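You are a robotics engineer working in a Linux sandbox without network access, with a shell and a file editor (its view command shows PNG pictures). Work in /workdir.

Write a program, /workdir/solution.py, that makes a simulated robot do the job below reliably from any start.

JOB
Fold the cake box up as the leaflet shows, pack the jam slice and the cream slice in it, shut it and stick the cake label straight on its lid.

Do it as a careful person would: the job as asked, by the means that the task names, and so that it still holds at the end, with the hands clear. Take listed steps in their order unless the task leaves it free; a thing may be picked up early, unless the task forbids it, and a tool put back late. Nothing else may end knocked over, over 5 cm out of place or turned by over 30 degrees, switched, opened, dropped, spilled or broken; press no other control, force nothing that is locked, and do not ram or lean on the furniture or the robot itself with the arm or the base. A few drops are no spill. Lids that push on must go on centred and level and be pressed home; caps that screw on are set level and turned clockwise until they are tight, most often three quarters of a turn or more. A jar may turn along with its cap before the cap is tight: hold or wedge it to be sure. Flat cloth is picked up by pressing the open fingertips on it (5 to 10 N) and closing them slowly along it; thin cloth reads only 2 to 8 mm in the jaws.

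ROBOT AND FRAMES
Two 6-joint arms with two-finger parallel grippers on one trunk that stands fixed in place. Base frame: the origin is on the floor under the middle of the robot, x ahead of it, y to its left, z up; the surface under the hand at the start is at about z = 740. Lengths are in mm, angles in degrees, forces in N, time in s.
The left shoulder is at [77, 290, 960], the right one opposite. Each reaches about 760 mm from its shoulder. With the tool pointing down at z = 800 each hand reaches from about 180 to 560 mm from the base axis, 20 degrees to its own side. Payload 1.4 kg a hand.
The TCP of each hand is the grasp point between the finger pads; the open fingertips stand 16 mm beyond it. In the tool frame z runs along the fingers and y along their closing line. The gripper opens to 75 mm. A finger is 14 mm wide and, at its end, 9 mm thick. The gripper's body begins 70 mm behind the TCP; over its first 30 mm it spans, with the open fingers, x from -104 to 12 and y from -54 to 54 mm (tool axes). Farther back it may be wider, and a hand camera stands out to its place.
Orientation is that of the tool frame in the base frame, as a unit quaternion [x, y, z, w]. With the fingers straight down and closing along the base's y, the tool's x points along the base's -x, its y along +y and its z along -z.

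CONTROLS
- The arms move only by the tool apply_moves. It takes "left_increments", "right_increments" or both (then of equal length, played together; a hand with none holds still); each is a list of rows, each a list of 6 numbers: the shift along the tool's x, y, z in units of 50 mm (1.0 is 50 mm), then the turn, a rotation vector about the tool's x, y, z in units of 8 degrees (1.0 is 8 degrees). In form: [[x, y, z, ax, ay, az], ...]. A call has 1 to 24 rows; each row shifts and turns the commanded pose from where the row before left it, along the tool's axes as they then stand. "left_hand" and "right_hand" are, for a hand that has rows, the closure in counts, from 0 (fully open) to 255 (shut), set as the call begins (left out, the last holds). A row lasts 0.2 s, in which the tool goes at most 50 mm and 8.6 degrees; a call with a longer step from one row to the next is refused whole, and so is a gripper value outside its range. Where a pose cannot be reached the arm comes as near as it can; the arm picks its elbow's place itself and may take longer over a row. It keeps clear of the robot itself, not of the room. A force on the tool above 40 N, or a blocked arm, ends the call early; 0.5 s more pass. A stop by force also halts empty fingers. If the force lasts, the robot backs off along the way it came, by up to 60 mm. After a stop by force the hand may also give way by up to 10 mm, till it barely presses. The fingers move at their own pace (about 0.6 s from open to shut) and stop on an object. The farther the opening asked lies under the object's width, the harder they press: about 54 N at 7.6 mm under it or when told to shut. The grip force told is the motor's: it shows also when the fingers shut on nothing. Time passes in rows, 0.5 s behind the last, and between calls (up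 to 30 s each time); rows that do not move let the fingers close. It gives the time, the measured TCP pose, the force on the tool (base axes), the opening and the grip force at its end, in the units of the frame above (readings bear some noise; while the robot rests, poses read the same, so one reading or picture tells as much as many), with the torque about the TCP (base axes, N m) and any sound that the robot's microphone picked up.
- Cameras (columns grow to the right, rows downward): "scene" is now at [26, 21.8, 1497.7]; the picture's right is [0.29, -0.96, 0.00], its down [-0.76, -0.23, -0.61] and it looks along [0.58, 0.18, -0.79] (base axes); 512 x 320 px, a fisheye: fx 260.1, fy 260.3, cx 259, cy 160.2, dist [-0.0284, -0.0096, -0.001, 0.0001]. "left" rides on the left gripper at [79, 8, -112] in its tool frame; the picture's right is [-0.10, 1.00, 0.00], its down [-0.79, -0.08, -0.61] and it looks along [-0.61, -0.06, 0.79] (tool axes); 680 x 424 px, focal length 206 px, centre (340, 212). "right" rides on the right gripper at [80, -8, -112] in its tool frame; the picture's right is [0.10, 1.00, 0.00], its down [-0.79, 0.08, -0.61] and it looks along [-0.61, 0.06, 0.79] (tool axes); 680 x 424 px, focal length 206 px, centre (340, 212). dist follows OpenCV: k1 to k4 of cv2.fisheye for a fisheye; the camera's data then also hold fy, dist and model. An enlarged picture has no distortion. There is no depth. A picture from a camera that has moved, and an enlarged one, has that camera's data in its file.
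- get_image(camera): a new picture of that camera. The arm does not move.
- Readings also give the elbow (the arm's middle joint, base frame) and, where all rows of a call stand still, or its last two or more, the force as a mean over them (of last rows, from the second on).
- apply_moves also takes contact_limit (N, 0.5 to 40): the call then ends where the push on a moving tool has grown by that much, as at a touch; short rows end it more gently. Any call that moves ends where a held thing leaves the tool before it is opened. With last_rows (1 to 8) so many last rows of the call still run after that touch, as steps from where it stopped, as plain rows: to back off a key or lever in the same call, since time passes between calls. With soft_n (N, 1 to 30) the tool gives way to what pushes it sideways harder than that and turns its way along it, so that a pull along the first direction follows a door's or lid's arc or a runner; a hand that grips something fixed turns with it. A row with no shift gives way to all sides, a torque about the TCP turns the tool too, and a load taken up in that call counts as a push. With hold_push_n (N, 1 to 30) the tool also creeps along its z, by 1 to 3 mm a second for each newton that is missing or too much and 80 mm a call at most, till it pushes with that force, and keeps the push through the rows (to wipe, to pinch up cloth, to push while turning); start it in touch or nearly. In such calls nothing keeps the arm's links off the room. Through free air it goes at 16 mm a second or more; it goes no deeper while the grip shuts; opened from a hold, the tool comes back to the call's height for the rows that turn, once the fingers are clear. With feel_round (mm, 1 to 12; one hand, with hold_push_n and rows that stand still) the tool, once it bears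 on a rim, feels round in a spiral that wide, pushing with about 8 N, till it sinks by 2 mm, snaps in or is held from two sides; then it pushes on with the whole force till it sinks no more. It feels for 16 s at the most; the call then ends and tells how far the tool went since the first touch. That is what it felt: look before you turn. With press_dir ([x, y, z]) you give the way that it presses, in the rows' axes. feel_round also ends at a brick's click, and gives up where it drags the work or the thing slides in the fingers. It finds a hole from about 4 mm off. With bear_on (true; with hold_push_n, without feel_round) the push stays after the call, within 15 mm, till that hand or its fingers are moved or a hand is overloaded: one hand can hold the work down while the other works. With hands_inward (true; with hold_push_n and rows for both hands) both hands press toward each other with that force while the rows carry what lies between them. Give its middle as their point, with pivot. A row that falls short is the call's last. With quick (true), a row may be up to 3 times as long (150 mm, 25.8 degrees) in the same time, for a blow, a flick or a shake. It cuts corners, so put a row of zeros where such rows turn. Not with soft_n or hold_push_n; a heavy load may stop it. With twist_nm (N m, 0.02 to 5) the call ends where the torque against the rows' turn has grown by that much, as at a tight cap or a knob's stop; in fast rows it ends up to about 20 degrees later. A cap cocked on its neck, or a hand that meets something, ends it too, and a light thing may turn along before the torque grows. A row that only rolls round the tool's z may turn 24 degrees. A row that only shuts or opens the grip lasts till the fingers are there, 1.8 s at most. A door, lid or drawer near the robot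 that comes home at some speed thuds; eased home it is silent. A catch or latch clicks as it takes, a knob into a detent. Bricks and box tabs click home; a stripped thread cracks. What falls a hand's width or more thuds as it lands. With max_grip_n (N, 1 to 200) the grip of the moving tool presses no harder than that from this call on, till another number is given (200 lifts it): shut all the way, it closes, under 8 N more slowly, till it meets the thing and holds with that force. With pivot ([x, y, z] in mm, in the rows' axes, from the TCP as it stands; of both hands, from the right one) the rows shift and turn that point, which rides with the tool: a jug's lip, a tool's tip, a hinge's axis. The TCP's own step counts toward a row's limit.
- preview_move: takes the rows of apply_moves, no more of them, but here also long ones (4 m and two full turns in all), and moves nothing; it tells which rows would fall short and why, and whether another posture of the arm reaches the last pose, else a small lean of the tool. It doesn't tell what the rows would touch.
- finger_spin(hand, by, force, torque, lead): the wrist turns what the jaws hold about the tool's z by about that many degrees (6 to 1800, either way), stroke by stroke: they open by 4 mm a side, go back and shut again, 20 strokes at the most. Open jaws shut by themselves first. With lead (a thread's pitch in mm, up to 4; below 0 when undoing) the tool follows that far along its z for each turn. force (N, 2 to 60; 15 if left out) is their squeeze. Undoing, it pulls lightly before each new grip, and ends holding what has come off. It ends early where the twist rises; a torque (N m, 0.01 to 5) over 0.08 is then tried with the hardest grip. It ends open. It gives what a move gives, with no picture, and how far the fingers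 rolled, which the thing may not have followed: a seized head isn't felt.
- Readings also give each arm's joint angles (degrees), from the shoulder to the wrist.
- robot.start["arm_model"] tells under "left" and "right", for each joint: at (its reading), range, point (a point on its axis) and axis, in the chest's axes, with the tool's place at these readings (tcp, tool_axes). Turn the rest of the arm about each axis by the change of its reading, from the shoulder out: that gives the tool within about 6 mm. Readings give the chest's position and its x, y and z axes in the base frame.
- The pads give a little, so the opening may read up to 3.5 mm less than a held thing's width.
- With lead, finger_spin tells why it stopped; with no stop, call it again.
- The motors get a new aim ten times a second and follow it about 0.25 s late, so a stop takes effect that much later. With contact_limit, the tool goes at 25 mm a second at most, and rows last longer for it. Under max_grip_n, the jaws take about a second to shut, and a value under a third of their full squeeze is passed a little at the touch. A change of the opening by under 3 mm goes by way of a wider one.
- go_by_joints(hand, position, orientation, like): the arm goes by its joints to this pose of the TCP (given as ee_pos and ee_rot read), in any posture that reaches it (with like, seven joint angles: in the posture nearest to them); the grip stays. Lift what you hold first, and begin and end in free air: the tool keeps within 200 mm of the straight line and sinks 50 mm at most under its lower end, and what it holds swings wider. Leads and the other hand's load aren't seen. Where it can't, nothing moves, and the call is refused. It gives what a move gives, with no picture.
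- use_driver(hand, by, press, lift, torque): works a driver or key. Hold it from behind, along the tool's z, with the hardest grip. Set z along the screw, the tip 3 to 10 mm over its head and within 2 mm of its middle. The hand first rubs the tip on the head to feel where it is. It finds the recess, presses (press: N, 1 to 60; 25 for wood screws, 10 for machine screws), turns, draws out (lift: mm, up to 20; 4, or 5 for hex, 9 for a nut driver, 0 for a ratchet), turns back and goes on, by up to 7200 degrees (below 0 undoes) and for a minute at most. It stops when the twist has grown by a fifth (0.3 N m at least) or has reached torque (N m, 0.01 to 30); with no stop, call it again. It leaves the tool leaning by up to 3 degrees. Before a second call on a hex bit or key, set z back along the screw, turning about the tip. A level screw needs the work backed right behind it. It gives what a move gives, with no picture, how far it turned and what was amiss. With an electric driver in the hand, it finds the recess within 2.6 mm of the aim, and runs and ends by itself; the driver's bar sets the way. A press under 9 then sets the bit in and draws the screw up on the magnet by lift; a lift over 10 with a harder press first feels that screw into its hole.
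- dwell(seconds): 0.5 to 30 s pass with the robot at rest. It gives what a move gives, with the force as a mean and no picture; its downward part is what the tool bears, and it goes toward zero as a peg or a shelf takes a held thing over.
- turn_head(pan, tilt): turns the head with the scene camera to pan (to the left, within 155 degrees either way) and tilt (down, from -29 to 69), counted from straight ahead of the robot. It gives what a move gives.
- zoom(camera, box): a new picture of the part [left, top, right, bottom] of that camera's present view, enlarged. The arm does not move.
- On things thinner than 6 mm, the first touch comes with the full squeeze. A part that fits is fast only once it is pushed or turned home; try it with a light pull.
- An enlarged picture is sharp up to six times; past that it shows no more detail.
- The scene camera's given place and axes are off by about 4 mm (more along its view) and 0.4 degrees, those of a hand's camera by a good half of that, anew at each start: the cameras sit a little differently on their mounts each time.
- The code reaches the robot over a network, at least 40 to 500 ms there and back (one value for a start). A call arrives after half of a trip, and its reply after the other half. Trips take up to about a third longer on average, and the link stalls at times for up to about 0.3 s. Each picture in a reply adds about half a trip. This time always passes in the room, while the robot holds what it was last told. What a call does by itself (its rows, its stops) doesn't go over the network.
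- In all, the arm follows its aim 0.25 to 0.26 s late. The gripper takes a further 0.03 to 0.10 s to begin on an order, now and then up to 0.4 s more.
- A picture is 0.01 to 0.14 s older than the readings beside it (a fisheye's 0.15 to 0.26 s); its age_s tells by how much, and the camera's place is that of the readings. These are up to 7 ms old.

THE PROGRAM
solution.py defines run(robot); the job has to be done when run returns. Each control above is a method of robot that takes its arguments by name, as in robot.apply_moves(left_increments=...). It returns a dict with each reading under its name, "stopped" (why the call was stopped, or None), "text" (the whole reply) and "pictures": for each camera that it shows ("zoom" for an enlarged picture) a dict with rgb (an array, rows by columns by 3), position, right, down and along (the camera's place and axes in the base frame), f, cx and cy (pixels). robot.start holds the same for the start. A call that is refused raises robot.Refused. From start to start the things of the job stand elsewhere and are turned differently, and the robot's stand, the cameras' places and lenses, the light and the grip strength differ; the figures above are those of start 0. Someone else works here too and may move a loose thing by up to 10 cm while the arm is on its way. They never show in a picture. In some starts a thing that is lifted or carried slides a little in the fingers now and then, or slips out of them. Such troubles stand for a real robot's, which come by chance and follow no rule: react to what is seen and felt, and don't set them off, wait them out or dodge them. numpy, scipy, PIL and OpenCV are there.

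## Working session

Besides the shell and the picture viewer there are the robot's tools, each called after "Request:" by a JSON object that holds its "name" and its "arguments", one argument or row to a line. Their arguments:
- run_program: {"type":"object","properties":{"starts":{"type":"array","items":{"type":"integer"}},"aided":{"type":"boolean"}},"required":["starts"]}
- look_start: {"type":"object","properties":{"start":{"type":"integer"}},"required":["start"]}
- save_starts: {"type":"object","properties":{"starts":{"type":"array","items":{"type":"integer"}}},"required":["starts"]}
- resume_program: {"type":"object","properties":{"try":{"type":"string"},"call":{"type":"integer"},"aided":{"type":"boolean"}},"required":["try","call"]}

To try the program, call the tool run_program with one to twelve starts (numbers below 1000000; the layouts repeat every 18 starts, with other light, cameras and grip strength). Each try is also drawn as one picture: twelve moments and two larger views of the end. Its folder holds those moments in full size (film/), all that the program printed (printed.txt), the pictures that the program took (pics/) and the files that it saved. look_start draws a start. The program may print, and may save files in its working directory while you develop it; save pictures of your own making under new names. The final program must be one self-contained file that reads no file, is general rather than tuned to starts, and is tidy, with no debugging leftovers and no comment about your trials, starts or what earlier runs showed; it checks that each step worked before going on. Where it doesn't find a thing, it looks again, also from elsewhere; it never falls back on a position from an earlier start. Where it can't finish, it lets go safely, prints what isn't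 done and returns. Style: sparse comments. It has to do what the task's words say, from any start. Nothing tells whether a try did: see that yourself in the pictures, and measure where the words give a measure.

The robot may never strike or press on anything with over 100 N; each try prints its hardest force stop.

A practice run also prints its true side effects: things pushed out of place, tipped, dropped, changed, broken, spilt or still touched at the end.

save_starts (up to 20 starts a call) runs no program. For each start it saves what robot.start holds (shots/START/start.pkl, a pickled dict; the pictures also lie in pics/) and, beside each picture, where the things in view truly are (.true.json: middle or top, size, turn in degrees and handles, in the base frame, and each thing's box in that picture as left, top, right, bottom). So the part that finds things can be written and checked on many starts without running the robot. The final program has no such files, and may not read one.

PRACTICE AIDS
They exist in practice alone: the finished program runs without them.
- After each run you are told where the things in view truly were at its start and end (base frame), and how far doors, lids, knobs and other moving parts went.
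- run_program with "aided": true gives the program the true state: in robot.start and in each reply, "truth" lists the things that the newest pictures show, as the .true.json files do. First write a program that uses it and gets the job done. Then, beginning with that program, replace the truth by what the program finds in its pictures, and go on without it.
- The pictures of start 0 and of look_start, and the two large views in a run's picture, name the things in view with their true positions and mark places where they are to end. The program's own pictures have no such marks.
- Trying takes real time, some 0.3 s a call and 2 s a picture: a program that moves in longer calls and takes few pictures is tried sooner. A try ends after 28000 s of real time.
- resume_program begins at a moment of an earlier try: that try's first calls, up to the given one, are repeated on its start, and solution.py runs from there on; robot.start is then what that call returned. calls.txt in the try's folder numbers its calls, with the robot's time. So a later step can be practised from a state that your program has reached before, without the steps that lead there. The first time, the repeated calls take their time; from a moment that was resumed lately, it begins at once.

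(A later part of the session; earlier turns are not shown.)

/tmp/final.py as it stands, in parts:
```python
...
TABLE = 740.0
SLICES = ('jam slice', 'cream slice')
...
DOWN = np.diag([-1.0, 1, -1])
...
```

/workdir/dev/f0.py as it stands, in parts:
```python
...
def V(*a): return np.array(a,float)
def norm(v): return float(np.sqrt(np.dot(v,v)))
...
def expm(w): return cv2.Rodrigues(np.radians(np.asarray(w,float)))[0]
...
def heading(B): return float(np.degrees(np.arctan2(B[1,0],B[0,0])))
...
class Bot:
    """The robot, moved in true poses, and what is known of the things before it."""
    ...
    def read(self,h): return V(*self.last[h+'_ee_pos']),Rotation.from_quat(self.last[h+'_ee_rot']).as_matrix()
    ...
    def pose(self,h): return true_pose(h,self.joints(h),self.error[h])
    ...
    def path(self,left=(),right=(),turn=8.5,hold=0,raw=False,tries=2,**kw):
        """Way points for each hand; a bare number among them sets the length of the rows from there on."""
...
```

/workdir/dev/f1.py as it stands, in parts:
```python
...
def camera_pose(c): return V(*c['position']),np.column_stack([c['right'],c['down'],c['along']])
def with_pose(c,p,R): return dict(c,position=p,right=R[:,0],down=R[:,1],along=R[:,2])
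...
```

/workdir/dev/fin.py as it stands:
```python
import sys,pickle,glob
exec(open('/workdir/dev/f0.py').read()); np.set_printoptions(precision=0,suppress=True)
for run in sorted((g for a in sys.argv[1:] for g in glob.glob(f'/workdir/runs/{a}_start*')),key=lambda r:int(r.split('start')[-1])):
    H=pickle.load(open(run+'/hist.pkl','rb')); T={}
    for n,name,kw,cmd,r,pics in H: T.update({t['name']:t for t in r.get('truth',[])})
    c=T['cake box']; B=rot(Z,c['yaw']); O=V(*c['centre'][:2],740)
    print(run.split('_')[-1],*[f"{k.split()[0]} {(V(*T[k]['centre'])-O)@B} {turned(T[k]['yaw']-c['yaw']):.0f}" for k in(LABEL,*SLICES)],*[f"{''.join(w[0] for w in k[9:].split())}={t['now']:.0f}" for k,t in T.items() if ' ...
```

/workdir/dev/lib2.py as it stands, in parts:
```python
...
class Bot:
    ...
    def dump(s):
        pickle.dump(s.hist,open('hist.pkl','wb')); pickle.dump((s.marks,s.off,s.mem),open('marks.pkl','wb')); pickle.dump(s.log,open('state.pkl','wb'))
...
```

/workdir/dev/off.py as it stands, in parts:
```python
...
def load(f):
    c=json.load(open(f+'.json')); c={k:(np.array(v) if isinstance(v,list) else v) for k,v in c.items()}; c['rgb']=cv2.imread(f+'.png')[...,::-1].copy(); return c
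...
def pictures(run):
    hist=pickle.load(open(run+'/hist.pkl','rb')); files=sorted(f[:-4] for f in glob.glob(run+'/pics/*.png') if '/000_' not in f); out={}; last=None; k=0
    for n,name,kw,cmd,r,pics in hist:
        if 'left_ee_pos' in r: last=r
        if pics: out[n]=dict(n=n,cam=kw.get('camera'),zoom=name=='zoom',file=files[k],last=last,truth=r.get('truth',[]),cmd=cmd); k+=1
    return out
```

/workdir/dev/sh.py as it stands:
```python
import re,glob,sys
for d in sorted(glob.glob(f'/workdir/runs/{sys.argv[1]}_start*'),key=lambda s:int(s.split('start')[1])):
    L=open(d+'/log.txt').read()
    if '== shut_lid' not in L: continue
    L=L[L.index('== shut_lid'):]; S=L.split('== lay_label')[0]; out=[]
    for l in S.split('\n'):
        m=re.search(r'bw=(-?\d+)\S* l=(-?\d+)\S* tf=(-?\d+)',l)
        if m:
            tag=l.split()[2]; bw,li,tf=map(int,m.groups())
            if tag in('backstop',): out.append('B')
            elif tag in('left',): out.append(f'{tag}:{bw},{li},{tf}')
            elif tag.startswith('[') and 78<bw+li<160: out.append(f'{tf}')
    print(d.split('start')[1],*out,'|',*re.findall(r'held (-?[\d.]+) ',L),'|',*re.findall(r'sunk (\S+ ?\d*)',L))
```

```bash
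cd /workdir; sed -n 191,400p dev/f2.py; cat dev/f3.py; cat dev/off.py; cat dev/mp.py
```

```text
    """Takes the front wall and presses the box down by it; with x, draws the box there first."""
    if h in b.exits: return
    W,U,Vv=look(b,*HANDS); start=min(b.A['fw'],90); s=SIDE[h]; touch(b,'fw'); tell(b,'fw','bw')
    def f(a,back=0,down=0):
        R=rot(U,90-a)@rot(Vv,s*lean)@frame(-Z,s*U)
        return tip(b.O+b.B@V(s*u,-46-28*cosd(a),28*sind(a))-R[:,2]*back+Z*back*.3,R,F=-Z*down)
    b.go(h,f(start,65),f(start,32),gap=30); b.settle(h); unmoved(b); peek(b,h); b.go(h,15,f(start)); b.grip(h,0,30)
    if x: b.O=V(x,*b.O[1:]); start=angle; touch(b,*PANELS); b.go(h,20,f(start)); b.settle(h,2); touch(b,'fw')
    b.exits[h]=([f(87)],24,[f(86,35),f(86,70)]); b.expect(fw=(87,2.5)); b.go(h,10,f(start,0,4),f(angle,0,down),turn=4); touch(b,fw=angle-2); st(b,'held',h)
def finger_depth(R,n,height):
    """How far the shut fingers stand out from their tip's middle along n, up to this height above it."""
    P=V(*[(x,y*(8+.3*d),-d) for d in range(0,50,3) for x in(7.5,-7.5-.84*d) for y in(1,-1)])@R.T
    return (P[P[:,2]<height]@n).max()
def ear(b,h,wall):
    """Sweeps the ear of the front ('f') or back ('b') wall round into the box."""
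    hold_front(b,OTHER[h],47 if h=='right' else 44); W,U,Vv=look(b,h); s=SIDE[h]; t=1 if wall=='b' else -1; hinge=h[0]+wall+'e'; a=min(b.A[hinge],-10); upright=b.A[wall+'w']; Q=rot(U,t*(upright-90))
    touch(b,**{wall+'w':upright,hinge:a}); tell(b,wall+'w',hinge,h[0]+'lw','l')
    def f(a,roll,near,out,z,r,force=0,up=0):
        d,n=(Q@(s*U*cosd(x)-t*Vv*sind(x)) for x in(a,a+90)); R=expm(cross(Z,s*U*out-Vv*near))@frame(-Z,s*U*sind(roll)-Vv*cosd(roll))
        P=W(s*83.3,t*46,.7)+d*r+Q@Z*z-n*(.8+finger_depth(R,n,43-z))-R[:,2]*up
        return tip(P,R,F=n*force+Z*(20<a<130 and force>0))
    if wall=='f':
        first=(a-18,55,5,7,24,28); half=((a+5,55,7,10,24,28,.5),(0,55,14,20,24,28,1),(30,50,18,21,24,28,1.5),(60,35,20,14,24,28,1.5),(90,15,19,5,24,28,1.7))
        rest=((120,12,15,3,25,28,1.7),(148,14,8,2,27,28,2),(175,16,3,1,27,28,2.5)); off=((150,14,8,2,27,28),(115,12,15,3,25,28),(80,15,19,5,24,28),(62,20,19,7,26,28))
    else:
        z=20 if upright>82 else 13; first=(a-13,112,-10,33,25,35); half=((a+5,104,-8,30,25,33,.5),(10,80,0,22,26,30,1),(40,45,15,16,26,30,1.7),(68,10,27,14,25,32,2.2),(95,-15,33,14,24,33,2.5))
        rest=((122,-22,36,10,z+2,33,2.7),(148,-15,38,4,z,33,2.7),(174,0,38,0,z,32,2.7)); off=((150,-15,38,4,z,33),(115,-22,36,10,z+2,33),(80,-5,30,14,24,33),(62,10,27,14,26,32))
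    b.go(h,f(*first,up=70),f(*first,up=32),gap=0); b.settle(h); peek(b,h); b.go(h,15,f(*first)); b.expect(**{hinge:(88,35)}); touch(b,wall+'w',hinge); st(b,'at',h)
    if wall=='b' and h=='right': b.expect(bw=(62,10),lbe=(-10,8))
    b.go(h,12,*[f(*p) for p in half]); st(b,90,h); b.go(h,10,*[f(*p) for p in rest],hold=1); st(b,170,h)
    b.go(h,15,*[f(*p) for p in off]); touch(b,wall+'w',hinge,**{hinge:88}); b.go(h,25,f(*off[-1],up=60)); peek(b,h); st(b,'ear',h); touch(b); confirm(b,h,**{hinge:68})
def hold_back(b,h):
    """Stands the back wall upright by the ear at the end that is still flat."""
    W,U,Vv=look(b,h); s=SIDE[h]; start,bent=b.A['bw'],b.A[h[0]+'be']; touch(b,bw=start,**{h[0]+'be':bent})
    def along(a): return s*U*cosd(a)-Vv*sind(a)
    def f(angle,bent=-10,up=0,down=0):
        R=rot(U,max(angle-90,(angle-90)*.4))@rot(cross(Z,along(-10)),24)@frame(-Z,along(-10))
        return tip(W(s*83.3,46,.7)+rot(U,angle-90)@(along(bent)*27+Z*24)-R[:,2]*up,R,F=-Z*down)
    b.go(h,f(start,bent,70),f(start,bent,35),gap=36); b.settle(h); peek(b,h); b.go(h,15,f(start,bent)); touch(b,'bw',h[0]+'be'); b.go(h,f(start+3),gap=14); b.grip(h,0,45); st(b,'ear held',h)
    b.exits[h]=([f(85)],24,[f(85,up=35),f(85,up=70)]); b.expect(bw=(86,2.5)); touch(b,'bw',h[0]+'be',bw=86)
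    b.go(h,6,f(82,down=5),f(97,down=9),turn=4,hold=2); st(b,'upright',h); b.go(h,6,f(86,down=4),turn=4,hold=1); st(b,'eased',h)
def start_side(b,h):
    """Pulls the outer wall off the table by the inner wall."""
    W,U,Vv=look(b,h); s=SIDE[h]
    def f(a,lean,up=0):
        Q=rot(Vv,-s*lean)
        return tip(W(s*(85.6+53*cosd(a)),-8,53*sind(a))+Q@Z*(24+up),Q@rot(U,15)@frame(-Z,-Vv))
    R=f(0,-6)[1]; P=W(s*handle_at(b,h[0]),-8,24); touch(b,*[h[0]+n for n in('ow','wt','iw')]); b.go(h,tip(P+Z*65,R),tip(P+Z*38,R),gap=42); b.settle(h); peek(b,h); b.go(h,15,tip(P,R)); b.grip(h,0,25)
    touch(b,*[h[0]+n for n in('fe','be','ow','wt','iw')]); b.go(h,12,f(0,0),f(20,5),f(40,10),f(58,12)); st(b,'pull',h); b.go(h,15,f(40,12),f(25,12)); b.grip(h,30); b.go(h,25,f(25,0,25))
def side_wall(b,h):
    """Raises the outer wall, rolls the inner wall over the ears and pinches its tab into the slot."""
    g=OTHER[h]; hold_front(b,g,47 if h=='right' else 44); W,U,Vv=look(b,h); s=SIDE[h]; start=b.A[h[0]+'ow']; tell(b,'fw','bw',*[h[0]+n for n in('fe','be','ow','wt','iw')])
    def f(u,z,lean,gap,inward=0,down=0):
        return tip(W(s*u,-4,z),rot(Vv,s*lean)@rot(U,22)@frame(-Z,-Vv),(0,-s*gap/2,16),-s*U*inward-Z*down)
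    def outside(a,push): return f(86.3+52.3*cosd(a),52.3*sind(a)-11,0,75,push,-1)
    def expect(**hinges): b.expect(**{h[0]+n:prior for n,prior in hinges.items()})
    if start<15: start_side(b,h); b.go(h,25,f(168,82,0,75))
    b.go(h,25,f(150,78,0,75),f(147,62,0,75),gap=75); peek(b,h); b.go(h,25,f(147,8,0,75)); st(b,'free',h); expect(ow=(88,3),wt=(90,5),iw=(80,8),fe=(89,2),be=(89,2))
    b.go(h,7,outside(22,0),outside(22,4),outside(40,4),outside(58,3),outside(75,2)); st(b,75,h); b.go(h,8,f(92,42,0,75,1),f(88,42,20,75),f(88,43,45,75)); st(b,'tilt',h)
    b.go(h,f(88,43,45,40),gap=40,hold=1); b.go(h,8,f(88,40,0,40,0,1),f(88,26,0,40,0,2),f(88,3,0,40,0,4),f(88,2,0,40,0,7),hold=1); st(b,'down',h)
    clicks=b.clicks; b.exits[h]=([f(86.5,3,0,6,0,1)],18,[20,f(92,40,0,18),40,f(92,90,0,18)])
    for gap in(28,18,11):
        b.go(h,4,f(87,3,0,gap,0,2),gap=gap,hold=2); st(b,gap,h)
        if gap==18 and h=='right':
            touch(b,'fw','bw',**{'r'+n:88 for n in('ow','wt','iw')}); release(b,g); hold_back(b,g); touch(b,*[h[0]+n for n in('fe','be','ow','wt','iw')]); st(b,gap,h)
    for force in(5,8,3,6):
        if b.clicks>clicks: break
        b.go(h,5,f(87,13,0,11),gap=11); b.grip(h,0,force); st(b,'pinch',h)
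        for down in(4+force,8+force):
            if b.clicks==clicks: b.go(h,4,f(86.5,3,0,6,0,down),hold=3); st(b,'slide',h)
        b.go(h,f(86.5,3,0,6,0,1))
    b.exits[h]=([b.aim[h]],*b.exits[h][1:]); touch(b,*[h[0]+n for n in('fe','be','ow','wt','iw')],**{h[0]+n:90 for n in('fe','be','ow','wt','iw')}); release(b,h); peek(b,h); st(b,'side',h)
    if h=='right': touch(b,'bw','lbe'); release(b,g)
    if b.clicks>clicks: expect(ow=(89.5,2),wt=(93,3),iw=(86,3))
    else: expect(ow=(75,15),iw=(70,15))
    touch(b); confirm(b,*[k for k in HANDS if k not in b.exits],**{h[0]+'ow':80,h[0]+'iw':70})
def wing_in(b,h):
    """Pushes the lid's wing back upright if it has been knocked outward."""
    hinge=h[0]+'lw'; b.expect(**{hinge:(90,12)}); W,U,Vv=look(b,h); s=SIDE[h]; e=slant(Vv); wall=b.A['bw']; lid=wall+b.A['l']; tell(b,hinge,'l','bw')
    def f(a,r):
        P=W(s*(78+r*cosd(a)),46,0)+52*e(wall)+52*e(lid)+e(lid+90)*r*sind(a)
        return tip(P,rot(Vv,s*24)@rot(U,12)@frame(-Z,-Vv),(0,-8*s,16))
    if b.A[hinge]<85:
        touch(b,hinge); b.go(h,25,f(62,62),f(52,38),gap=0); b.settle(h); b.go(h,8,f(75,31),f(92,30),f(108,30),hold=1); st(b,'wing in',h)
        b.go(h,15,f(85,31),f(60,40),30,f(62,75)); st(b,'wing',h); confirm(b,h,**{hinge:76})
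'# ---- the lid and its label'
def follow(b,h,bias,across,*way,gap=None):
    """Goes through the way points and makes up, across the given axis, for what the load holds the fingers back."""
    for p,R,F,spot in way:
        for _ in range(4):
            b.go(h,8,(p+bias,R,F,spot),turn=5,gap=gap); miss=p+R@V(*spot)-b.at(h); miss-=across*(miss@across); bias=np.clip(bias+.8*miss,-25,25)
            if norm(miss)<1.6: break
        st(b,np.round(b.B.T@bias)[1:],h)
    return bias
def backstop(b,h):
    """Sets the shut fingers against the back wall; gives how far behind its place that wall's top then is."""
    U,Vv=b.B.T[:2]; s=SIDE[h]; R=rot(Vv,s*58)@rot(U,-11)@frame(-Z,-Vv); wall=46.8+42/np.tan(np.radians(b.A['bw']))
    def f(u,v,z,force=0): return tip(b.O+b.B@V(s*u,v,z),R,(7.5,0,16),-Vv*force)
    way=[f(150,-10,95),f(135,70,85),f(40,66,45),f(-10,62,35)]; b.go(h,*way,gap=0); b.settle(h); b.exits[h]=((),0,[way[3],48,*way[2::-1]]); touch(b,'bw')
    b.go(h,6,f(-10,wall+2,35),f(-10,wall,35,1.5),hold=2); st(b,'backstop',h)
    return (b.at(h)-b.O)@Vv-wall
def tuck_in(b,h):
    """Bends the tuck flap in and leads the lid by it into the box, while the other hand keeps the box from sliding."""
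    s=SIDE[h]; g=OTHER[h]; hold_front(b,g,42,42,4,90,max(350,b.table['edge']+60))
    W,U,Vv=look(b,h); e=slant(Vv); hinge=W(s*36,46,.7)+52*e(b.A['bw']); lid,flap=b.A['bw']+b.A['l'],b.A['tf']; tell(b,'fw','bw','l','tf','llw','rlw')
    def tool(lean): return rot(U,lean)@rot(Vv,s*15)@frame(-Z,s*U)
    far=np.sign(tool(0)[:,1]@Vv)
    def edge(lid,flap,lean,force=0,shift=0): return tip(hinge+89.6*e(lid)+46.4*e(lid+flap)+shift,tool(lean),(7.5,-far*34,3),-force*e(lid))
    def push(lid,flap,lean,force,gap=44):
        outer=8*(lid+flap<180+lean); P=hinge+89.6*e(lid)+(29+outer)*e(lid+flap)-.75*e(lid+flap+90)
        return tip(P,tool(lean),(7.5,-far*(gap/2+outer),16),-force*e(lid))
    def press(lid,lean,gap,force,up=0): return tip(hinge+60*e(lid)-.75*e(lid+90)+Z*up,tool(lean),(7.5,far*gap/2,16),-Z*force)
    touch(b,'tf','l'); b.go(h,edge(lid,flap,28,0,Vv*20+Z*35),30,edge(lid,flap,28,0,Vv*20-Z*4),gap=44); bias=follow(b,h,np.zeros(3),U,edge(lid,flap,28,0,Vv*8)); peek(b,h)
    b.expect(l=(95,70),tf=(80,18),llw=(88,5),rlw=(88,5))
    bias=follow(b,h,bias,U,edge(lid+1,flap+7,28,1,-Z*3),edge((lid+55)/2,(flap+70)/2,28,1.5),edge(53,71,24,2.5),push(64,87,15,3),push(73,99,6,3.5),push(80,104,-2,3.8))
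    bias=follow(b,h,bias,U,push(88,104,-7,3.8,38),gap=38); touch(b,'fw',l=2,tf=108); release(b,g); hinge=hinge+Vv*backstop(b,g); touch(b,'tf','l','llw','rlw'); glance(b)
    down=((100,107,-8),(112,109,-3),(125,111,10),(137,111,22),(147,111,30),(156,109,30)); bias=follow(b,h,bias,U,*[push(*p,4,38) for p in down]); touch(b,'tf','l','llw','rlw',l=68,tf=105); glance(b)
    for lid,lean,gap,force in((160,20,42,2),(163,8,54,2),(172,-5,62,3),(180,-5,62,4)): bias=follow(b,h,bias,U,press(lid,lean,gap,force),gap=gap); touch(b,'tf','l',l=88,tf=90)
    p,*rest=press(180,-5,62,7); b.go(h,6,(p+bias,*rest),hold=2); st(b,'home',h)
    b.go(h,6,press(180,-5,62,0),press(180,-5,62,0,12),30,press(180,-5,62,0,70)); st(b,'shut',h); release(b,g); look(b,*HANDS); b.prior.update(l=(b.A['l'],10),tf=(b.A['tf'],10))
def press_home(b,h):
    """Presses the lid down and draws it forward, so that the tuck flap bears on the front wall."""
    W,U,Vv=look(b,*HANDS); s=SIDE[h]; R=rot(U,25)@rot(Vv,s*15)@frame(-Z,s*U); far=np.sign(R[:,1]@Vv); touch(b,'l','tf','fw'); tell(b,'fw','bw','l','tf')
    def f(gap,z,force=0): return tip(W(s*25,-7,z),R,(7.5,far*gap/2,16),-Z*force)
    b.go(h,f(70,120),f(70,85),gap=70); b.settle(h); b.go(h,10,f(70,54),f(70,53,8),hold=2); b.expect(l=(90,10),tf=(85,10),bw=(88,2.5)); st(b,'pressed',h)
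    for gap in(58,49,44,39,50,62): b.go(h,6,f(gap,53,8 if gap<60 else 0),gap=gap,max_grip_n=6,hold=3); st(b,gap,h)
    b.go(h,10,f(62,70),35,f(62,120),max_grip_n=200); st(b,'left',h)
def shut_lid(b):
    look(b,*HANDS); h='left' if b.O[1]>15 else 'right'
    if b.A['l']<-20: tuck_in(b,h)
    if b.A['l']<65: raise Upset('the tuck flap has missed the box')
    press_home(b,h); confirm(b,*HANDS,l=82)
def check_label(b,h):
    """A label that is well held shows its strawberry between the fingers, above their tips."""
    c=b.hand_view(h)[0]; p,R=b.pose(h); y,z=np.meshgrid(np.arange(-14,15.),np.arange(-40,61.))
    red=cv2.blur(tones(sample(c['rgb'],project(c,p+np.stack(np.broadcast_arrays(-45,y,z),-1)@R.T)))[...,1],(9,7)); note('  held',16-z.flat[red.argmax()],round(float(red.max()-np.median(red)),2))
    if red.max()-np.median(red)<.6 or z.flat[red.argmax()]>10: raise Upset('the label is not in the fingers')
def take_label(b,h):
    """Bows the label up between the fingers, so that they keep off its glue."""
    b.stow(h); look(b,OTHER[h]); P,yaw=locate(b,LABEL); along=rot(Z,yaw)[:,1]; R=frame(-Z,-along); P=P-along*24.5
    b.go(h,tip(P+Z*60,R),tip(P+Z*25,R),gap=62); b.settle(h,2); P=close_look(b,h,LABEL)-along*24.5; b.go(h,tip(P+Z*12,R),8,tip(P+Z*5,R)); b.settle(h,2)
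    def depth(): return P[2]-b.at(h)[2]
    for k in range(5):
        if depth()<3.2: b.nudge(h,-Z*min(4-depth(),6)-along*2*(k>2),4)
    '# sinking while the jaws close slowly makes the label bow upward'
    b.grip(h,52); b.exits[h]=([tip(P+Z*4,R)],58,[tip(P+Z*60,R)]); note('  sunk',round(depth(),1)); b.nudge(h,-Z*7,1,gap=38.5,max_grip_n=6,hold=1); note('  sunk',round(depth(),1),b.gap(h))
    for _ in range(3):
        if depth()<8.5 or b.gap(h)>45: b.nudge(h,-Z*2-along*1.5,1.2,hold=1); note('  sunk',round(depth(),1),b.gap(h))
    b.grip(h,38.5,rows=2); b.go(h,8,tip(P+Z*8,R),hold=1); check_label(b,h)
    b.exits[h]=((25,tip(P+Z*40,R),8,tip(P+Z*2,R)),*b.exits[h][1:]); b.go(h,20,tip(P+Z*40,R),hold=1); check_label(b,h)
def on_lid(b,c):
    score,P,yaw=find(c,LABEL,b.O+b.B@V(22,0,54),40,heading(b.B),(210,130,145)); note('  label',round(score,2),(P-b.O)@b.B,round(yaw-heading(b.B),1))
    return (P,yaw) if score>.5 else None
def lay_label(b):
    h='right'; take_label(b,h); touch(b,'l'); W=bring_over(b,h,lambda W,Vv:[tip(W(22,-27,z),frame(-Z,-Vv)) for z in(115,80)])
    U,Vv=b.B.T[:2]; R=frame(-Z,-Vv); Q=W(22,-27,54.5); b.settle(h,2); peek(b,h); b.go(h,8,tip(Q,R),hold=1); b.settle(h); st(b,'lay',h); del b.exits[h]; b.grip(h,48,rows=2); b.grip(h,58,rows=2)
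    for _ in range(3):
        b.go(h,10,tip(Q+Z*30,R),hold=1)
        if on_lid(b,b.hand_view(h)[0]): return
        '# it may cling to a finger: wipe its far end on to the lid'
        b.go(h,10,tip(Q+Z*2,R),*[tip(Q,rot(U,-lean)@R,(-7.5,0,16)) for lean in(10,32)],hold=2)
    raise Upset('the label is not on the lid')
def press_label(b):
    h='right'; look(b,*HANDS); found=on_lid(b,b.sight.c)
    if not found: raise Upset('the label is not on the lid')
    P,yaw=found; along=rot(Z,yaw)[:,1]; R=frame(-Z,-along); touch(b,'l'); b.go(h,tip(P+Z*50,R),gap=12)
    for v in(0,-24,24):
        Q=P+along*v; b.go(h,tip(Q+Z*12,R),hold=1); b.go(h,8,tip(Q,R),tip(Q,R,F=-Z*5),hold=2); b.go(h,15,tip(Q+Z*12,R))
    b.go(h,tip(Q+Z*70,R)); confirm(b,*HANDS,l=82); found=on_lid(b,b.sight.c)
    if not found: raise Upset('the label is not on the lid')
    if abs(found[1]-heading(b.B))>10: raise Undone('the label sits crooked')
'# ---- the job'
def back_off(b):
    """Lets go with both hands, the working one first, and moves them aside."""
    for h in sorted(HANDS,key=lambda h:h in b.exits):
        with suppress(Upset,b.robot.Refused):
            p,R=b.pose(h)
            if h in b.exits: release(b,h)
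            elif p[2]<TABLE+150: b.go(h,(p,R)); b.grip(h,b.gap(h)+22); b.go(h,20,(p-R[:,2]*40,R),(p-R[:,2]*40+Z*40,R))
    for h in HANDS:
        with suppress(Upset,b.robot.Refused): b.aside(h)
def attempt(b,step,*args):
    for _ in range(3):
        before=dict(b.prior); note('==',step.__name__,*[a for a in args if np.isscalar(a)])
        try: return step(b,*args)
        except(Upset,b.robot.Refused) as upset: trouble=str(upset); dev_upset(b,step,upset)
        '# the hinges now stand somewhere between where they were and where they should be'
        for hinge,(mean,spread) in b.prior.items(): b.prior[hinge]=((2*mean+before[hinge][0])/3,max(spread,abs(mean-before[hinge][0])/3.5))
        back_off(b)
    raise Undone(trouble)
def fold_box(b):
    attempt(b,calibrate)
    for name in(LABEL,*SLICES): attempt(b,locate,name)
    stops=stages(b); first=first_hand(b); second=OTHER[first]; moves=[(first,SIDE[first])]
    if b.B[0,1]<0:
        '# the lid points at the robot: each hand turns the blank half of the way'
        stops.insert(0,(np.maximum(stops[1][0],(380,-np.inf,0)),0)); second='left'; moves=[('left',1),('right',1)]
    room=free_room(b,stops,(first,second)); note(stops,first)
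    for name in sorted(SLICES,key=lambda n:b.things[n][0][0]): attempt(b,make_room,name,*room)
    attempt(b,side_flap,first,-18 if b.O[0]>345 else 18)
    for move,stop in zip(moves,stops): attempt(b,slide_box,*move,stop)
    attempt(b,side_flap,second,18)
    for h in('right','left'): attempt(b,lid_wing,h)
    attempt(b,slide_box,'right',1,stops[-2])
    for step in(start_front,tuck_flap,back_wall,front_wall): attempt(b,step)
    attempt(b,slide_box,'right',1,stops[-1])
    for h in('right','left'): attempt(b,ear,h,'b'); attempt(b,ear,h,'f'); attempt(b,side_wall,h)
    attempt(b,wing_in,'left'); back_off(b)
def pack_slices(b):
    for name,u in zip(SLICES,(33,-31)): attempt(b,pack,name,u)
def shut_box(b): attempt(b,wing_in,'right'); attempt(b,shut_lid)
def label_box(b): attempt(b,lay_label); attempt(b,press_label)
def run(robot):
    b=Bot(robot); parts={'folding the box':fold_box,'packing the slices':pack_slices,'shutting the box':shut_box,'sticking the label on':label_box}
    try:
        for name in list(parts): parts[name](b); del parts[name]
    except Undone as trouble: print(f'Not done: {", ".join(parts)} ({trouble})')
    back_off(b)
import json,glob,sys,pickle
def load(f):
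    c=json.load(open(f+'.json')); c={k:(np.array(v) if isinstance(v,list) else v) for k,v in c.items()}; c['rgb']=cv2.imread(f+'.png')[...,::-1].copy(); return c
def shot_truth(s):
    T={}
    for f in glob.glob(f'/workdir/shots/{s}/pics/*.true.json'):
        for t in json.load(open(f))['things']: T[t['name']]=t
    return T
def pictures(run):
    hist=pickle.load(open(run+'/hist.pkl','rb')); files=sorted(f[:-4] for f in glob.glob(run+'/pics/*.png') if '/000_' not in f); out={}; last=None; k=0
    for n,name,kw,cmd,r,pics in hist:
        if 'left_ee_pos' in r: last=r
        if pics: out[n]=dict(n=n,cam=kw.get('camera'),zoom=name=='zoom',file=files[k],last=last,truth=r.get('truth',[]),cmd=cmd); k+=1
    return out
# montage of program pictures by call number: python3 dev/mp.py cols width RUN/START:n,n,n ...
import sys,pickle,cv2,numpy as np
exec(open('/workdir/dev/off.py').read())
cols,w=map(int,sys.argv[1:3]); T=[]
for a in sys.argv[3:]:
    r,ns=a.split(':'); P=pictures('/workdir/runs/'+r.replace('/','_start'))
    for n in map(int,ns.split(',')):
        n=max(k for k in P if k<=n); im=cv2.imread(P[n]['file']+'.png'); im=cv2.resize(im,(w,w*im.shape[0]//im.shape[1]),interpolation=cv2.INTER_AREA); cv2.putText(im,f'{r} {n}',(4,16),0,.5,(0,255,255),1); T.append(im)
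H=max(t.shape[0] for t in T); T=[np.pad(t,((0,H-t.shape[0]),(0,0),(0,0))) for t in T]
while len(T)%cols: T.append(T[0]*0)
cv2.imwrite('/workdir/pics/m.png',np.vstack([np.hstack(T[i:i+cols]) for i in range(0,len(T),cols)]))
```

```bash
cd /workdir; python3 dev/mp.py 2 680 090/101:51,61 090/107:377,387 090/106:38 089/3:38
```

```text
(no output)
```

View /workdir/pics/m.png

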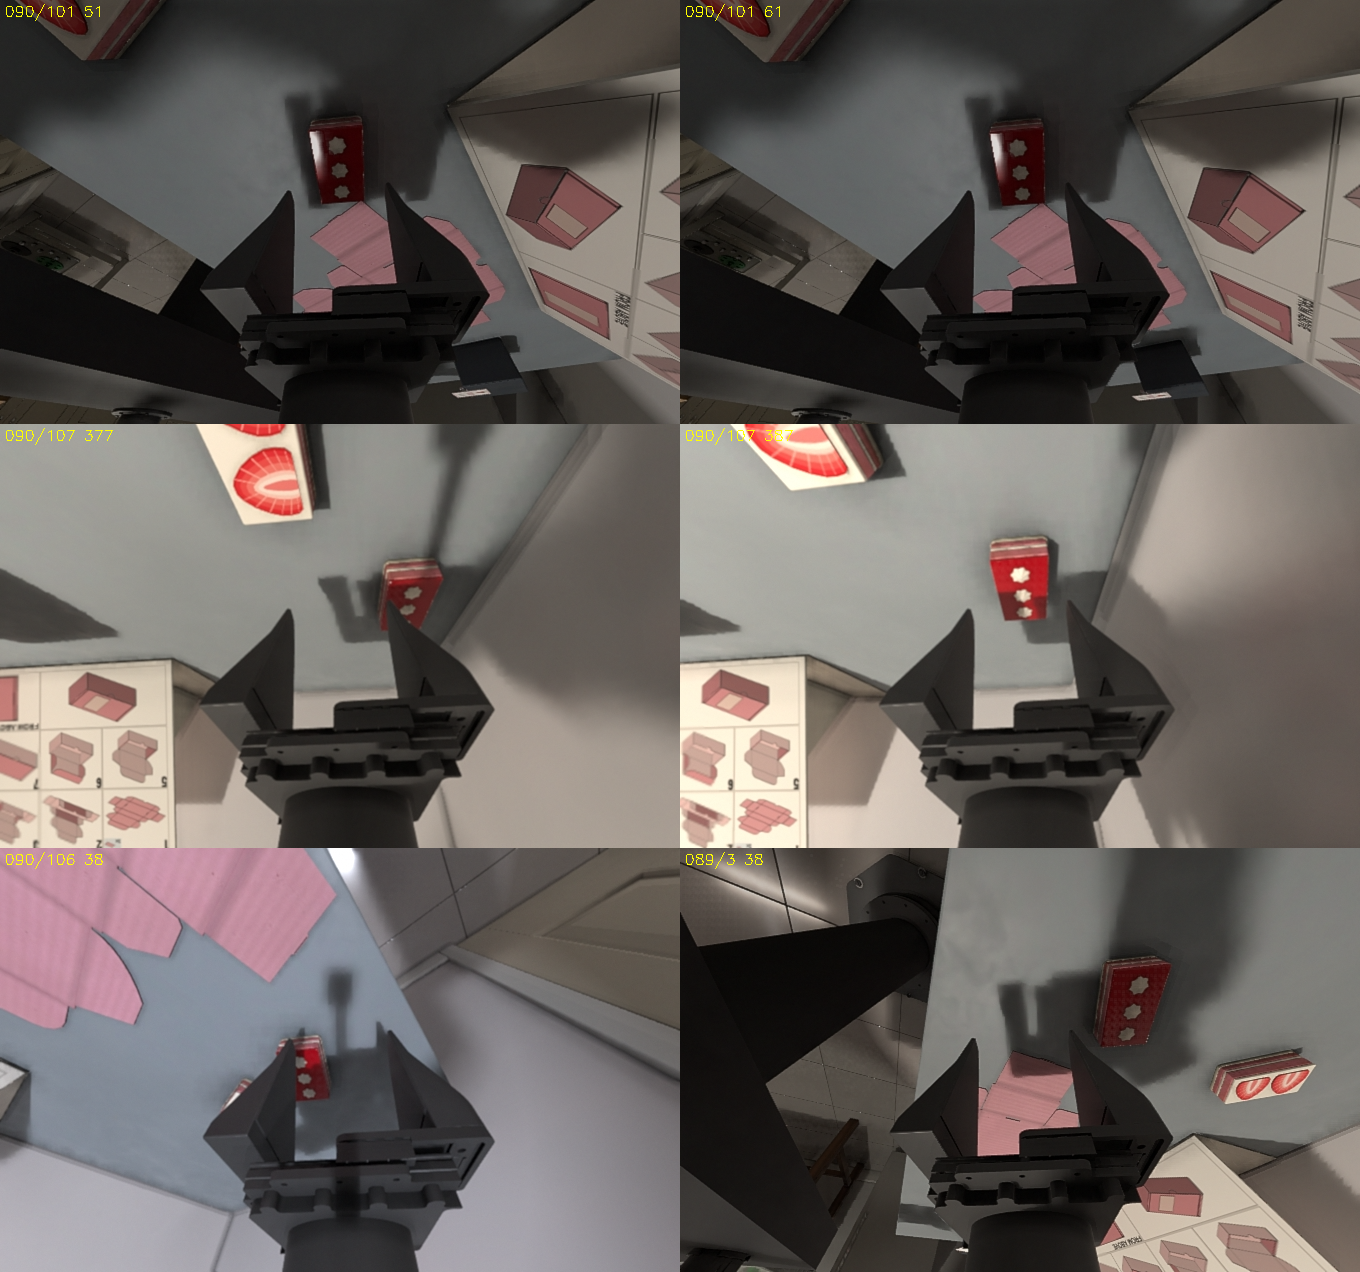

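```bash
cd /workdir; grep -A3 rms runs/090_start101/log.txt | cut -c1-300; ls runs | tail -60 | tr '\n' ' '; cat dev/dbg.py | head -90; cat dev/mk.py
```

```text
rms 0.79 [ 0.7 -1.1  0. ] [ 1.  -0.   0.   1.6  3.   1.6 -0.2  1.2 -2.4  1.2 -0.5 -0.9 -0.1 -0.  -0.4] [-0.2 -0.1  0.1 -0.3 -0.5 -2.7  0.2 -1.2 -0.3 -0.2  1.3  1.4  0.   0.  -0.1]
CAL 28 [ 0.2 -0.4  0. ] 0.01
== locate cake label
30 FOUND cake label 0.84 [ 452.9 -401.2  815. ] -86 [0.6 1.2] 0.0
084_start7 084_start8 085_start0 085_start12 085_start2 085_start4 085_start6 085_start9 086_start1 086_start12 086_start6 086_start9 087_start0 087_start1 087_start11 087_start12 087_start13 087_start14 087_start2 087_start3 087_start4 087_start7 087_start8 087_start9 088_start0 088_start1 088_start10 088_start12 088_start13 088_start2 088_start3 088_start4 088_start5 088_start6 088_start8 088_start9 089_start0 089_start10 089_start11 089_start12 089_start15 089_start16 089_start17 089_start2 089_start3 089_start5 089_start6 089_start7 090_start100 090_start101 090_start102 090_start103 090_start104 090_start105 090_start106 090_start107 090_start109 090_start112 090_start116 090_start117 import sys,pickle,time,contextlib,traceback
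np.set_printoptions(precision=1,suppress=True,linewidth=200)
note=print
STD=('clock','left_','right_','chest','head pan','left joints','right joints')
class D:
    n=0; hist=[]; marks=[]; ang={}; names=(); reply={}; d=None; upsets=[]; t0=time.time()
def truth(): return {t['name'].replace('cake box ',''):t for t in D.reply.get('truth',[])}
def world(P): O0,Q,Ot=D.d; return O0+Q@(V(*P)-Ot)
def dev_call(b,name,kw,r):
    D.n+=1; D.reply=r; ex=[l[:200] for l in r['text'].split('\n') if l and not l.startswith(STD+('stops so far',)) and l!='taken' and 'times; it has' not in l]
    if ex: print(f'  [{D.n}]',ex)
    D.ang.update({''.join(w[0] for w in n.split()):t['now'] for n,t in truth().items() if 'now' in t})
    if 'cake box' in truth(): D.box=truth()['cake box']
    D.hist.append((D.n,name,kw,dict(b.cmd),{k:v for k,v in r.items() if k!='pictures'},{k:{a:x for a,x in v.items() if a!='rgb'} for k,v in r.get('pictures',{}).items()}))
def dev_lean(b,h,lean): pass
def dev_plan(b,ways,kw): pass
def touch(b,*a,**k): pass
def tell(b,*names): D.names=names
def mark(b,tag): D.marks.append((D.n,tag,dict(b.prior),b.O,b.B))
def dev_frame(b):
    t=getattr(D,'box',None)
    if t: D.d=(b.O,b.B@rot(Z,-t['yaw']),V(*t['centre'][:2],740)); print('CAL',D.n,b.O-D.d[2],round(heading(D.d[1]),2))
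def dev_look(b,best):
    q,O,B,A,_=best; mark(b,sys._getframe(2).f_code.co_name); t=truth().get('cake box'); D.marks[-1]+=(q,O,B,dict(A))
    if t and D.d: Bt=D.d[1]@rot(Z,t['yaw']); print(D.n,f'LOOK q{q:.2f}',(Bt.T@(O-world((*t['centre'][:2],740))))[:2],round(logm(Bt.T@B)[2],1),f"tilt{t['tilt']}" if t.get('tilt') else '',*[f'{h}{D.ang.get(h,0):.0f}{A[h]-D.ang.get(h,0):+.0f}' for h in HINGES if abs(A[h]-D.ang.get(h,0))>3.5])
    else: print(D.n,f'LOOK q{q:.2f}',O[:2],round(heading(B),1),*[f'{h}{A[h]:.0f}' for h in HINGES if abs(A[h])>5])
def dev_stray(b,n): mark(b,'stray'); print(D.n,'STRAY',n)
def dev_found(b,name,score,P,yaw):
    t=truth().get(name); mark(b,'found '+name)
    print(D.n,'FOUND',name,round(score,2),P,round(yaw),*(((P-world(t['centre']))[:2],round((yaw-t['yaw']-heading(D.d[1])+90)%180-90,1)) if t and D.d else()))
def dev_upset(b,step,e): D.upsets.append(f'{step.__name__}@{D.n}: {e}'); print(D.n,'UPSET',step.__name__,e)
def peek(b,h):
    if PEEK: b.call('get_image',camera=h); mark(b,'peek '+h+' '+sys._getframe(1).f_code.co_name)
def glance(b): b.scene(b.O+b.B@V(0,55,20)); mark(b,'glance')
def load(b,h):
    q=ik(h,*b.read(h))[0]; qc=ik(h,*b.cmd[h])[0]; p,R,J,_=fk(h,q); return np.linalg.solve(J.T,STIFFNESS*np.radians(qc-q)*1000)[:3]
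def st(b,t,h):
    c=truth().get('cake box',{}); T={''.join(w[0] for w in n.split()) for n,x in truth().items() if 'now' in x}
    print(D.n,int(b.last['clock']),t,*[f'{n}={D.ang[n]:.0f}'+'?'*(n not in T) for n in D.names if n in D.ang],'|',*[int(x) for x in c.get('centre',())[:2]],c.get('yaw',''),c.get('tilt') or '',np.round((b.at(h)-b.O)@b.B).astype(int),np.round(b.B.T@load(b,h)).astype(int))
job=run; BOTS=[]; bot_init=Bot.__init__
def keep(s,r): bot_init(s,r); BOTS.append(s)
Bot.__init__=keep
def run(robot):
    err=''
    with open('log.txt','w',buffering=1) as f,contextlib.redirect_stdout(f):
        try: job(robot)
        except Exception as e: err=repr(e)[:100]+' '+' '.join(f'{t.name}:{t.lineno}' for t in traceback.extract_tb(e.__traceback__)[1:7]); print(traceback.format_exc())
    b=BOTS[0]; pickle.dump(D.hist,open('hist.pkl','wb')); pickle.dump((D.marks,b.error,dict(eye=b.eye,d=D.d,pink=b.pink,mount=b.mount,table=b.table,things=b.things)),open('marks.pkl','wb'))
    print(D.n,int(b.last['clock']),err,*D.upsets,*[l for l in open('log.txt') if l.startswith('Not done')],sep='; ')
"""python3 dev/mk.py [dev|peek|final]"""
import ast,sys,re,io,tokenize
mode=sys.argv[1] if sys.argv[1:] else 'dev'
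src=''.join(open(f'/workdir/dev/f{i}.py').read() for i in range(4))
if mode!='final':
    open('/workdir/solution.py','w').write(src+f'PEEK={mode=="peek"}\n'+open('/workdir/dev/dbg.py').read()); compile(open('/workdir/solution.py').read(),'s','exec'); sys.exit()
DEV=re.compile(r'dev_\w+|note|st|peek|touch|tell|glance')
class Strip(ast.NodeTransformer):
    def visit_Expr(s,n):
        if isinstance(n.value,ast.Call) and isinstance(n.value.func,ast.Name) and DEV.fullmatch(n.value.func.id): return None
        return s.generic_visit(n)
    def visit_Name(s,n): n.id={'V':'vec','Vv':'V'}.get(n.id,n.id); return n
    def visit_arg(s,n): n.arg={'Vv':'V'}.get(n.arg,n.arg); return n
    def visit_FunctionDef(s,n):
        n.name={'V':'vec'}.get(n.name,n.name); return s.generic_visit(n)
tree=Strip().visit(ast.parse(src))
for n in ast.walk(tree):
    if getattr(n,'body',None)==[]: raise SystemExit(f'empty body at {n.lineno}')
WIDTH=120
def wrap(line):
    if len(line)<=WIDTH or line.lstrip().startswith(('"""','#')): return [line]
    indent=len(line)-len(line.lstrip()); toks=[]
    try:
        for t in tokenize.generate_tokens(io.StringIO(line.strip()+'\n').readline): toks.append(t)
    except tokenize.TokenError: pass
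    depth=0; cuts=[]; fs=0
    for t in toks:
        if t.type==tokenize.FSTRING_START: fs+=1
        if t.type==tokenize.FSTRING_END: fs-=1
        if fs: continue
        if t.string in('(','[','{'): depth+=1; cuts.append((t.end[1]+indent,depth+.8))
        elif t.string in(')',']','}'): depth-=1
        elif depth and t.string==',': cuts.append((t.end[1]+indent,depth))
        elif depth and t.string in('for','if','else','and','or'): cuts.append((t.start[1]+indent,depth-.2))
        elif depth and t.string in('+','-','|','&') and line[t.end[1]+indent]==' ': cuts.append((t.start[1]+indent,depth+.4))
    out=[]; at=0; pad=''
    while len(pad)+len(line[at:].lstrip() if at else line)>WIDTH:
        ok=[(d-2.2*(c-at)/WIDTH,c) for c,d in cuts if c>at+(12 if at else indent+8) and len(pad)+c-at<=WIDTH]
        if not ok: print('LONG',line); break
        c=min(ok)[1]; out.append(pad+(line[at:c].strip() if at else line[:c].rstrip())); at=c; pad=' '*(indent+(8 if line.rstrip().endswith(':') else 4))
    return out+[pad+line[at:].strip() if at else line]
lines=[]
for node in tree.body:
    text=ast.unparse(ast.Module([node],[])) if node is tree.body[0] else ast.unparse(node); block=isinstance(node,(ast.FunctionDef,ast.ClassDef)); comment=text.startswith("'# ") or text.startswith('"# ')
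    kind='block' if block else 'comment' if comment else 'import' if isinstance(node,(ast.Import,ast.ImportFrom)) else 'doc' if node is tree.body[0] else 'plain'
    if lines:
        if last=='comment': lines+=['']*(1 if kind=='plain' else 2)
        elif 'block' in(kind,last) or comment: lines+=['','']
        elif kind!=last or text=='import cv2': lines+=['']
    last=kind
    for l in text.split('\n'):
        m=re.fullmatch(r'''(\s*)(?:"""|'|")(# .*?)(?:"""|'|")''',l)
        if m: l=m[1]+m[2]
        if not l.strip() and lines and lines[-1].rstrip().endswith(':'): continue
        lines+=wrap(l)
text='\n'.join(lines)+'\n'
def bare(t): return ast.dump(ast.parse(re.sub(r'''(?m)^\s*(?:"""|'|")?# .*\n''','',t)))
assert bare(text)==bare(ast.unparse(tree)+'\n')
open(sys.argv[2] if sys.argv[2:] else '/workdir/solution.py','w').write(text); print(len(lines),'lines')
```

```bash
cd /workdir; python3 dev/sh.py 090; python3 dev/fin.py 090; grep -h "close" runs/08[6-9]_start*/log.txt runs/090_start*/log.txt | awk '{print $2,$4}' | sort | uniq -c | awk '{printf "%s:%s(%s) ",$2,$3,$1}'
```

```text
100 108 105 B 106 103 105 105 104 105 left:88,95,84 | 19.0 19.0 | 4.6 10.9 38
102 108 105 B 106 104 103 103 102 103 left:86,97,82 | 25.0 26.0 | 4.4 9.5 38
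103 101 109 B 107 105 104 104 104 105 left:91,92,88 | 27.0 29.0 | 5.5 9.3 38
104 107 102 B 108 107 109 110 108 109 left:90,92,87 | 19.0 20.0 | 1.1 8.5 38 9.9 38
105 102 112 B 107 106 107 106 105 105 left:87,96,83 | 18.0 18.0 | 3.6 9.6 38
106 105 104 B 108 106 106 107 106 110 left:91,92,88 | -4.0 30.0 30.0 | 6.4 10.2 38 6.0 10.6 38
109 99 97 106 B 105 103 103 104 102 103 left:87,96,83 | 17.0 17.0 | 7.0 9.9 38
112 100 97 106 B 107 108 109 107 108 107 left:87,96,83 | 28.0 28.0 | 5.8 10.9 38
116 98 105 104 B 108 110 110 108 111 111 left:88,94,85 | 20.0 21.0 | 5.1 9.9 38
117 105 104 B 105 104 105 106 106 107 left:88,94,85 | 28.0 29.0 | 4.2 10.0 38
start100 cake [22.  2. 52.] 0 jam [32. -4. 15.] -95 cream [-31.  -1.  15.] 90 fw=89 bw=88 l=95 tf=84
start101 cake [-331.   88.   75.] 171 jam [243. -57.  13.] 142 cream [416. -31.  13.] 77 tf=-0 l=-0 bw=-0 fw=0
start102 cake [22.  1. 52.] 0 jam [31.  1. 15.] 89 cream [-32.   4.  15.] 90 fw=86 bw=86 l=97 tf=82
start103 cake [25. -1. 52.] 0 jam [35.  1. 15.] 90 cream [-28.  -2.  15.] 90 fw=88 bw=91 l=92 tf=88
start104 cake [22. -3. 52.] -1 jam [33. -5. 15.] -91 cream [-30.  -3.  15.] 89 fw=86 bw=91 l=92 tf=87
start105 cake [25. -4. 52.] 0 jam [32. -2. 15.] 89 cream [-23.   4.  15.] 85 fw=91 bw=87 l=96 tf=84
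start106 cake [22.  1. 52.] 0 jam [32. -6. 15.] 90 cream [-32.  -2.  15.] 92 fw=88 bw=91 l=92 tf=88
start107 cake [455.  57.  75.] 0 jam [-425.  162.   13.] -92 cream [-339.   41.   13.] -91 fw=87 bw=85 l=-63 tf=43
start109 cake [23. -1. 52.] -1 jam [30.  0. 15.] -90 cream [-33.   5.  15.] -91 fw=86 bw=87 l=96 tf=83
start112 cake [21. -0. 52.] 0 jam [31. -6. 15.] 91 cream [-30.  -0.  15.] -89 fw=86 bw=87 l=96 tf=83
start116 cake [23. -4. 52.] 1 jam [31. -0. 15.] -92 cream [-31.   2.  15.] -90 fw=86 bw=88 l=94 tf=85
start117 cake [21.  1. 52.] -5 jam [33.  2. 15.] 90 cream [-31.   1.  15.] 92 fw=86 bw=88 l=94 tf=85
cake:0.74(3) cake:0.76(2) cake:0.77(5) cake:0.78(2) cake:0.79(4) cake:0.8(5) cake:0.81(7) cake:0.82(4) cake:0.83(2) cream:0.38(1) cream:0.48(1) cream:0.57(1) cream:0.61(4) cream:0.63(2) cream:0.64(1) cream:0.65(3) cream:0.66(3) cream:0.67(3) cream:0.68(1) cream:0.69(5) cream:0.7(13) cream:0.71(5) cream:0.72(2) cream:0.73(3) cream:0.74(5) cream:0.76(1) cream:0.77(3) cream:0.78(2) cream:0.79(1) cream:0.8(2) cream:0.81(3) cream:0.82(2) jam:0.25(1) jam:0.3(1) jam:0.31(1) jam:0.32(3) jam:0.34(1) jam:0.37(1) jam:0.42(2) jam:0.53(1) jam:0.55(1) jam:0.58(1) jam:0.64(1) jam:0.65(1) jam:0.67(3) jam:0.68(4) jam:0.69(1) jam:0.7(5) jam:0.71(10) jam:0.72(9) jam:0.73(6) jam:0.74(6) jam:0.75(4) jam:0.76(3) jam:0.77(3) jam:0.78(2) jam:0.79(2) jam:0.8(2) jam:0.82(1) jam:0.83(1) 
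```

```bash
cd /workdir; cat > dev/cl0.py <<'E'
import re,sys,glob,os
src=open('/workdir/dev/f0.py').read()+open('/workdir/dev/f1.py').read(); exec(src); exec(open('/workdir/dev/off.py').read())
np.set_printoptions(precision=1,suppress=True,linewidth=200)
out=[]
for run in sorted(glob.glob('/workdir/runs/0[789]?_start*')):
    if not os.path.exists(run+'/marks.pkl'): continue
    try: marks,error,M=pickle.load(open(run+'/marks.pkl','rb'))
    except Exception as e: continue
    if not M.get('d') or 'mount' not in M: continue
    O0,Q,Ot=M['d']
    try: P=pictures(run)
    except Exception: continue
    for n,p in P.items():
        h=p['cam']
        if h!='left' or n<30 or p['zoom'] or abs(p['last']['left_finger_gap']-68)>2: continue
        b=Bot.__new__(Bot); b.last=p['last']; b.cmd=p['cmd']; b.error=error; a,A=b.pose(h); t=a+A[:,2]*16
        if abs(t[2]-TABLE-52)>8: continue
        c=load(p['file']); tp,tR=b.read(h); cp,R=camera_pose(c); at,axes=tR.T@(cp-tp),tR.T@R; m=M['mount'][h]
        c=with_pose(c,a+A@(at+axes@m[:3]),A@axes@expm(m[3:]))
        T=[(norm((O0+Q@(V(*x['centre'])-Ot)-t)[:2]),x) for x in p['truth'] if x['name'] in SLICES]
        if not T: continue
        d,x=min(T,key=lambda e:e[0]); true=O0+Q@(V(*x['centre'])-Ot); true[2]=TABLE+27
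        out.append(dict(tag=run[-14:].split('/')[-1]+':%d'%n,c=c,name=x['name'],aim=V(*t[:2],TABLE+27),true=true,yaw=x['yaw']+heading(Q),hand=heading(A@DOWN),d=d))
pickle.dump(out,open('/tmp/close.pkl','wb')); print(len(out),sum(o['d']>12 for o in out))
E
OMP_NUM_THREADS=1 python3 dev/cl0.py
```

```text
Traceback (most recent call last):
  File "/workdir/dev/cl0.py", line 16, in <module>
    b=Bot.__new__(Bot); b.last=p['last']; b.cmd=p['cmd']; b.error=error; a,A=b.pose(h); t=a+A[:,2]*16
                                                                             ~~~~~~^^^
  File "<string>", line 91, in pose
  File "<string>", line 63, in true_pose
  File "<string>", line 61, in arm_shift
ValueError: operands could not be broadcast together with shapes (3,) (0,) 
```

```bash
cd /workdir; sed -i "s/if not M.get('d') or 'mount' not in M: continue/if not M.get('d') or 'mount' not in M or len(error['left'])!=9: continue/" dev/cl0.py; OMP_NUM_THREADS=1 python3 dev/cl0.py
cat > dev/cl1.py <<'E'
import re,sys,glob,os
src=open('/workdir/dev/f0.py').read()+open('/workdir/dev/f1.py').read(); exec(src); exec(open('/workdir/dev/off.py').read())
np.set_printoptions(precision=1,suppress=True,linewidth=200)
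S=pickle.load(open('/tmp/close.pkl','rb'))
def ev(finder,show=.55):
    res=[]
    for o in S:
        near=o['true']+V(3,-2,0) if o['d']>12 else o['aim']
        score,Q,turn=finder(o['c'],o['name'],near,25,o['yaw']); e=Q-o['true']; turn=(turn-o['yaw']+90)%180-90; res.append((score,norm(e),abs(turn)))
        if score<show or norm(e)>7 or abs(turn)>5: print(o['tag'],o['name'],round(score,2),e[:2],round(turn,1),'moved' if o['d']>12 else '')
    res=np.array(res); print(len(res),np.percentile(res[:,0],[0,5,50]).round(2).tolist(),np.percentile(res[:,1],[50,90,100]))
if __name__=='__main__': ev(find)
E
OMP_NUM_THREADS=1 python3 dev/cl1.py
```

```text
287 13
074_start14:43 jam slice 0.51 [ 1.7 -5.8] -0.9 
074_start7:32 cream slice 0.48 [-3.4 -0.6] -0.0 moved
077_start14:43 jam slice 0.52 [ 1.3 -4.5] -0.5 
079_start14:43 jam slice 0.55 [ 1.  -4.9] -1.0 
079_start3:32 jam slice 0.53 [-1.7 -1.1] -2.0 moved
080_start11:43 jam slice 0.4 [-1.2  1.7] 1.7 
081_start11:43 jam slice 0.4 [-1.4  1.7] 2.0 
082_start6:43 jam slice 0.39 [4.3 1.1] 0.6 
083_start14:43 jam slice 0.46 [ 2.  -6.6] -0.8 
084_start11:51 jam slice 0.43 [-0.5  0.4] 0.2 
084_start3:51 cream slice 0.47 [3.7 0.4] 0.8 moved
084_start6:51 jam slice 0.36 [4.7 0.5] 0.7 
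087_start11:51 jam slice 0.42 [-1.   1.7] 0.8 
087_start12:384 cream slice 0.38 [-30.6  -1.8] -0.3 moved
087_start14:51 jam slice 0.53 [ 0.  -4.8] -0.9 
089_start11:51 jam slice 0.42 [-0.9  1. ] 0.5 
089_start11:403 cream slice 0.48 [-34.1   1.4] 2.0 moved
089_start6:51 jam slice 0.31 [4.5 0.9] 0.6 
090_start101:51 jam slice 0.32 [-61.1 -29.8] -12.1 
090_start101:61 jam slice 0.32 [-59.9 -26.9] -11.9 
090_start101:70 jam slice 0.32 [-60.5 -27.1] -12.0 
090_start104:51 jam slice 0.55 [ 1.6 -5.2] -0.5 
090_start106:38 jam slice 0.52 [2.8 2.4] 0.8 moved
090_start107:377 jam slice 0.54 [10.8  2.5] -1.7 moved
090_start107:387 jam slice 0.78 [11.   0.5] -0.1 
090_start107:397 jam slice 0.77 [10.4  0.8] 0.2 
287 [0.31, 0.48, 0.71] [ 2.   4.5 67.9]
```

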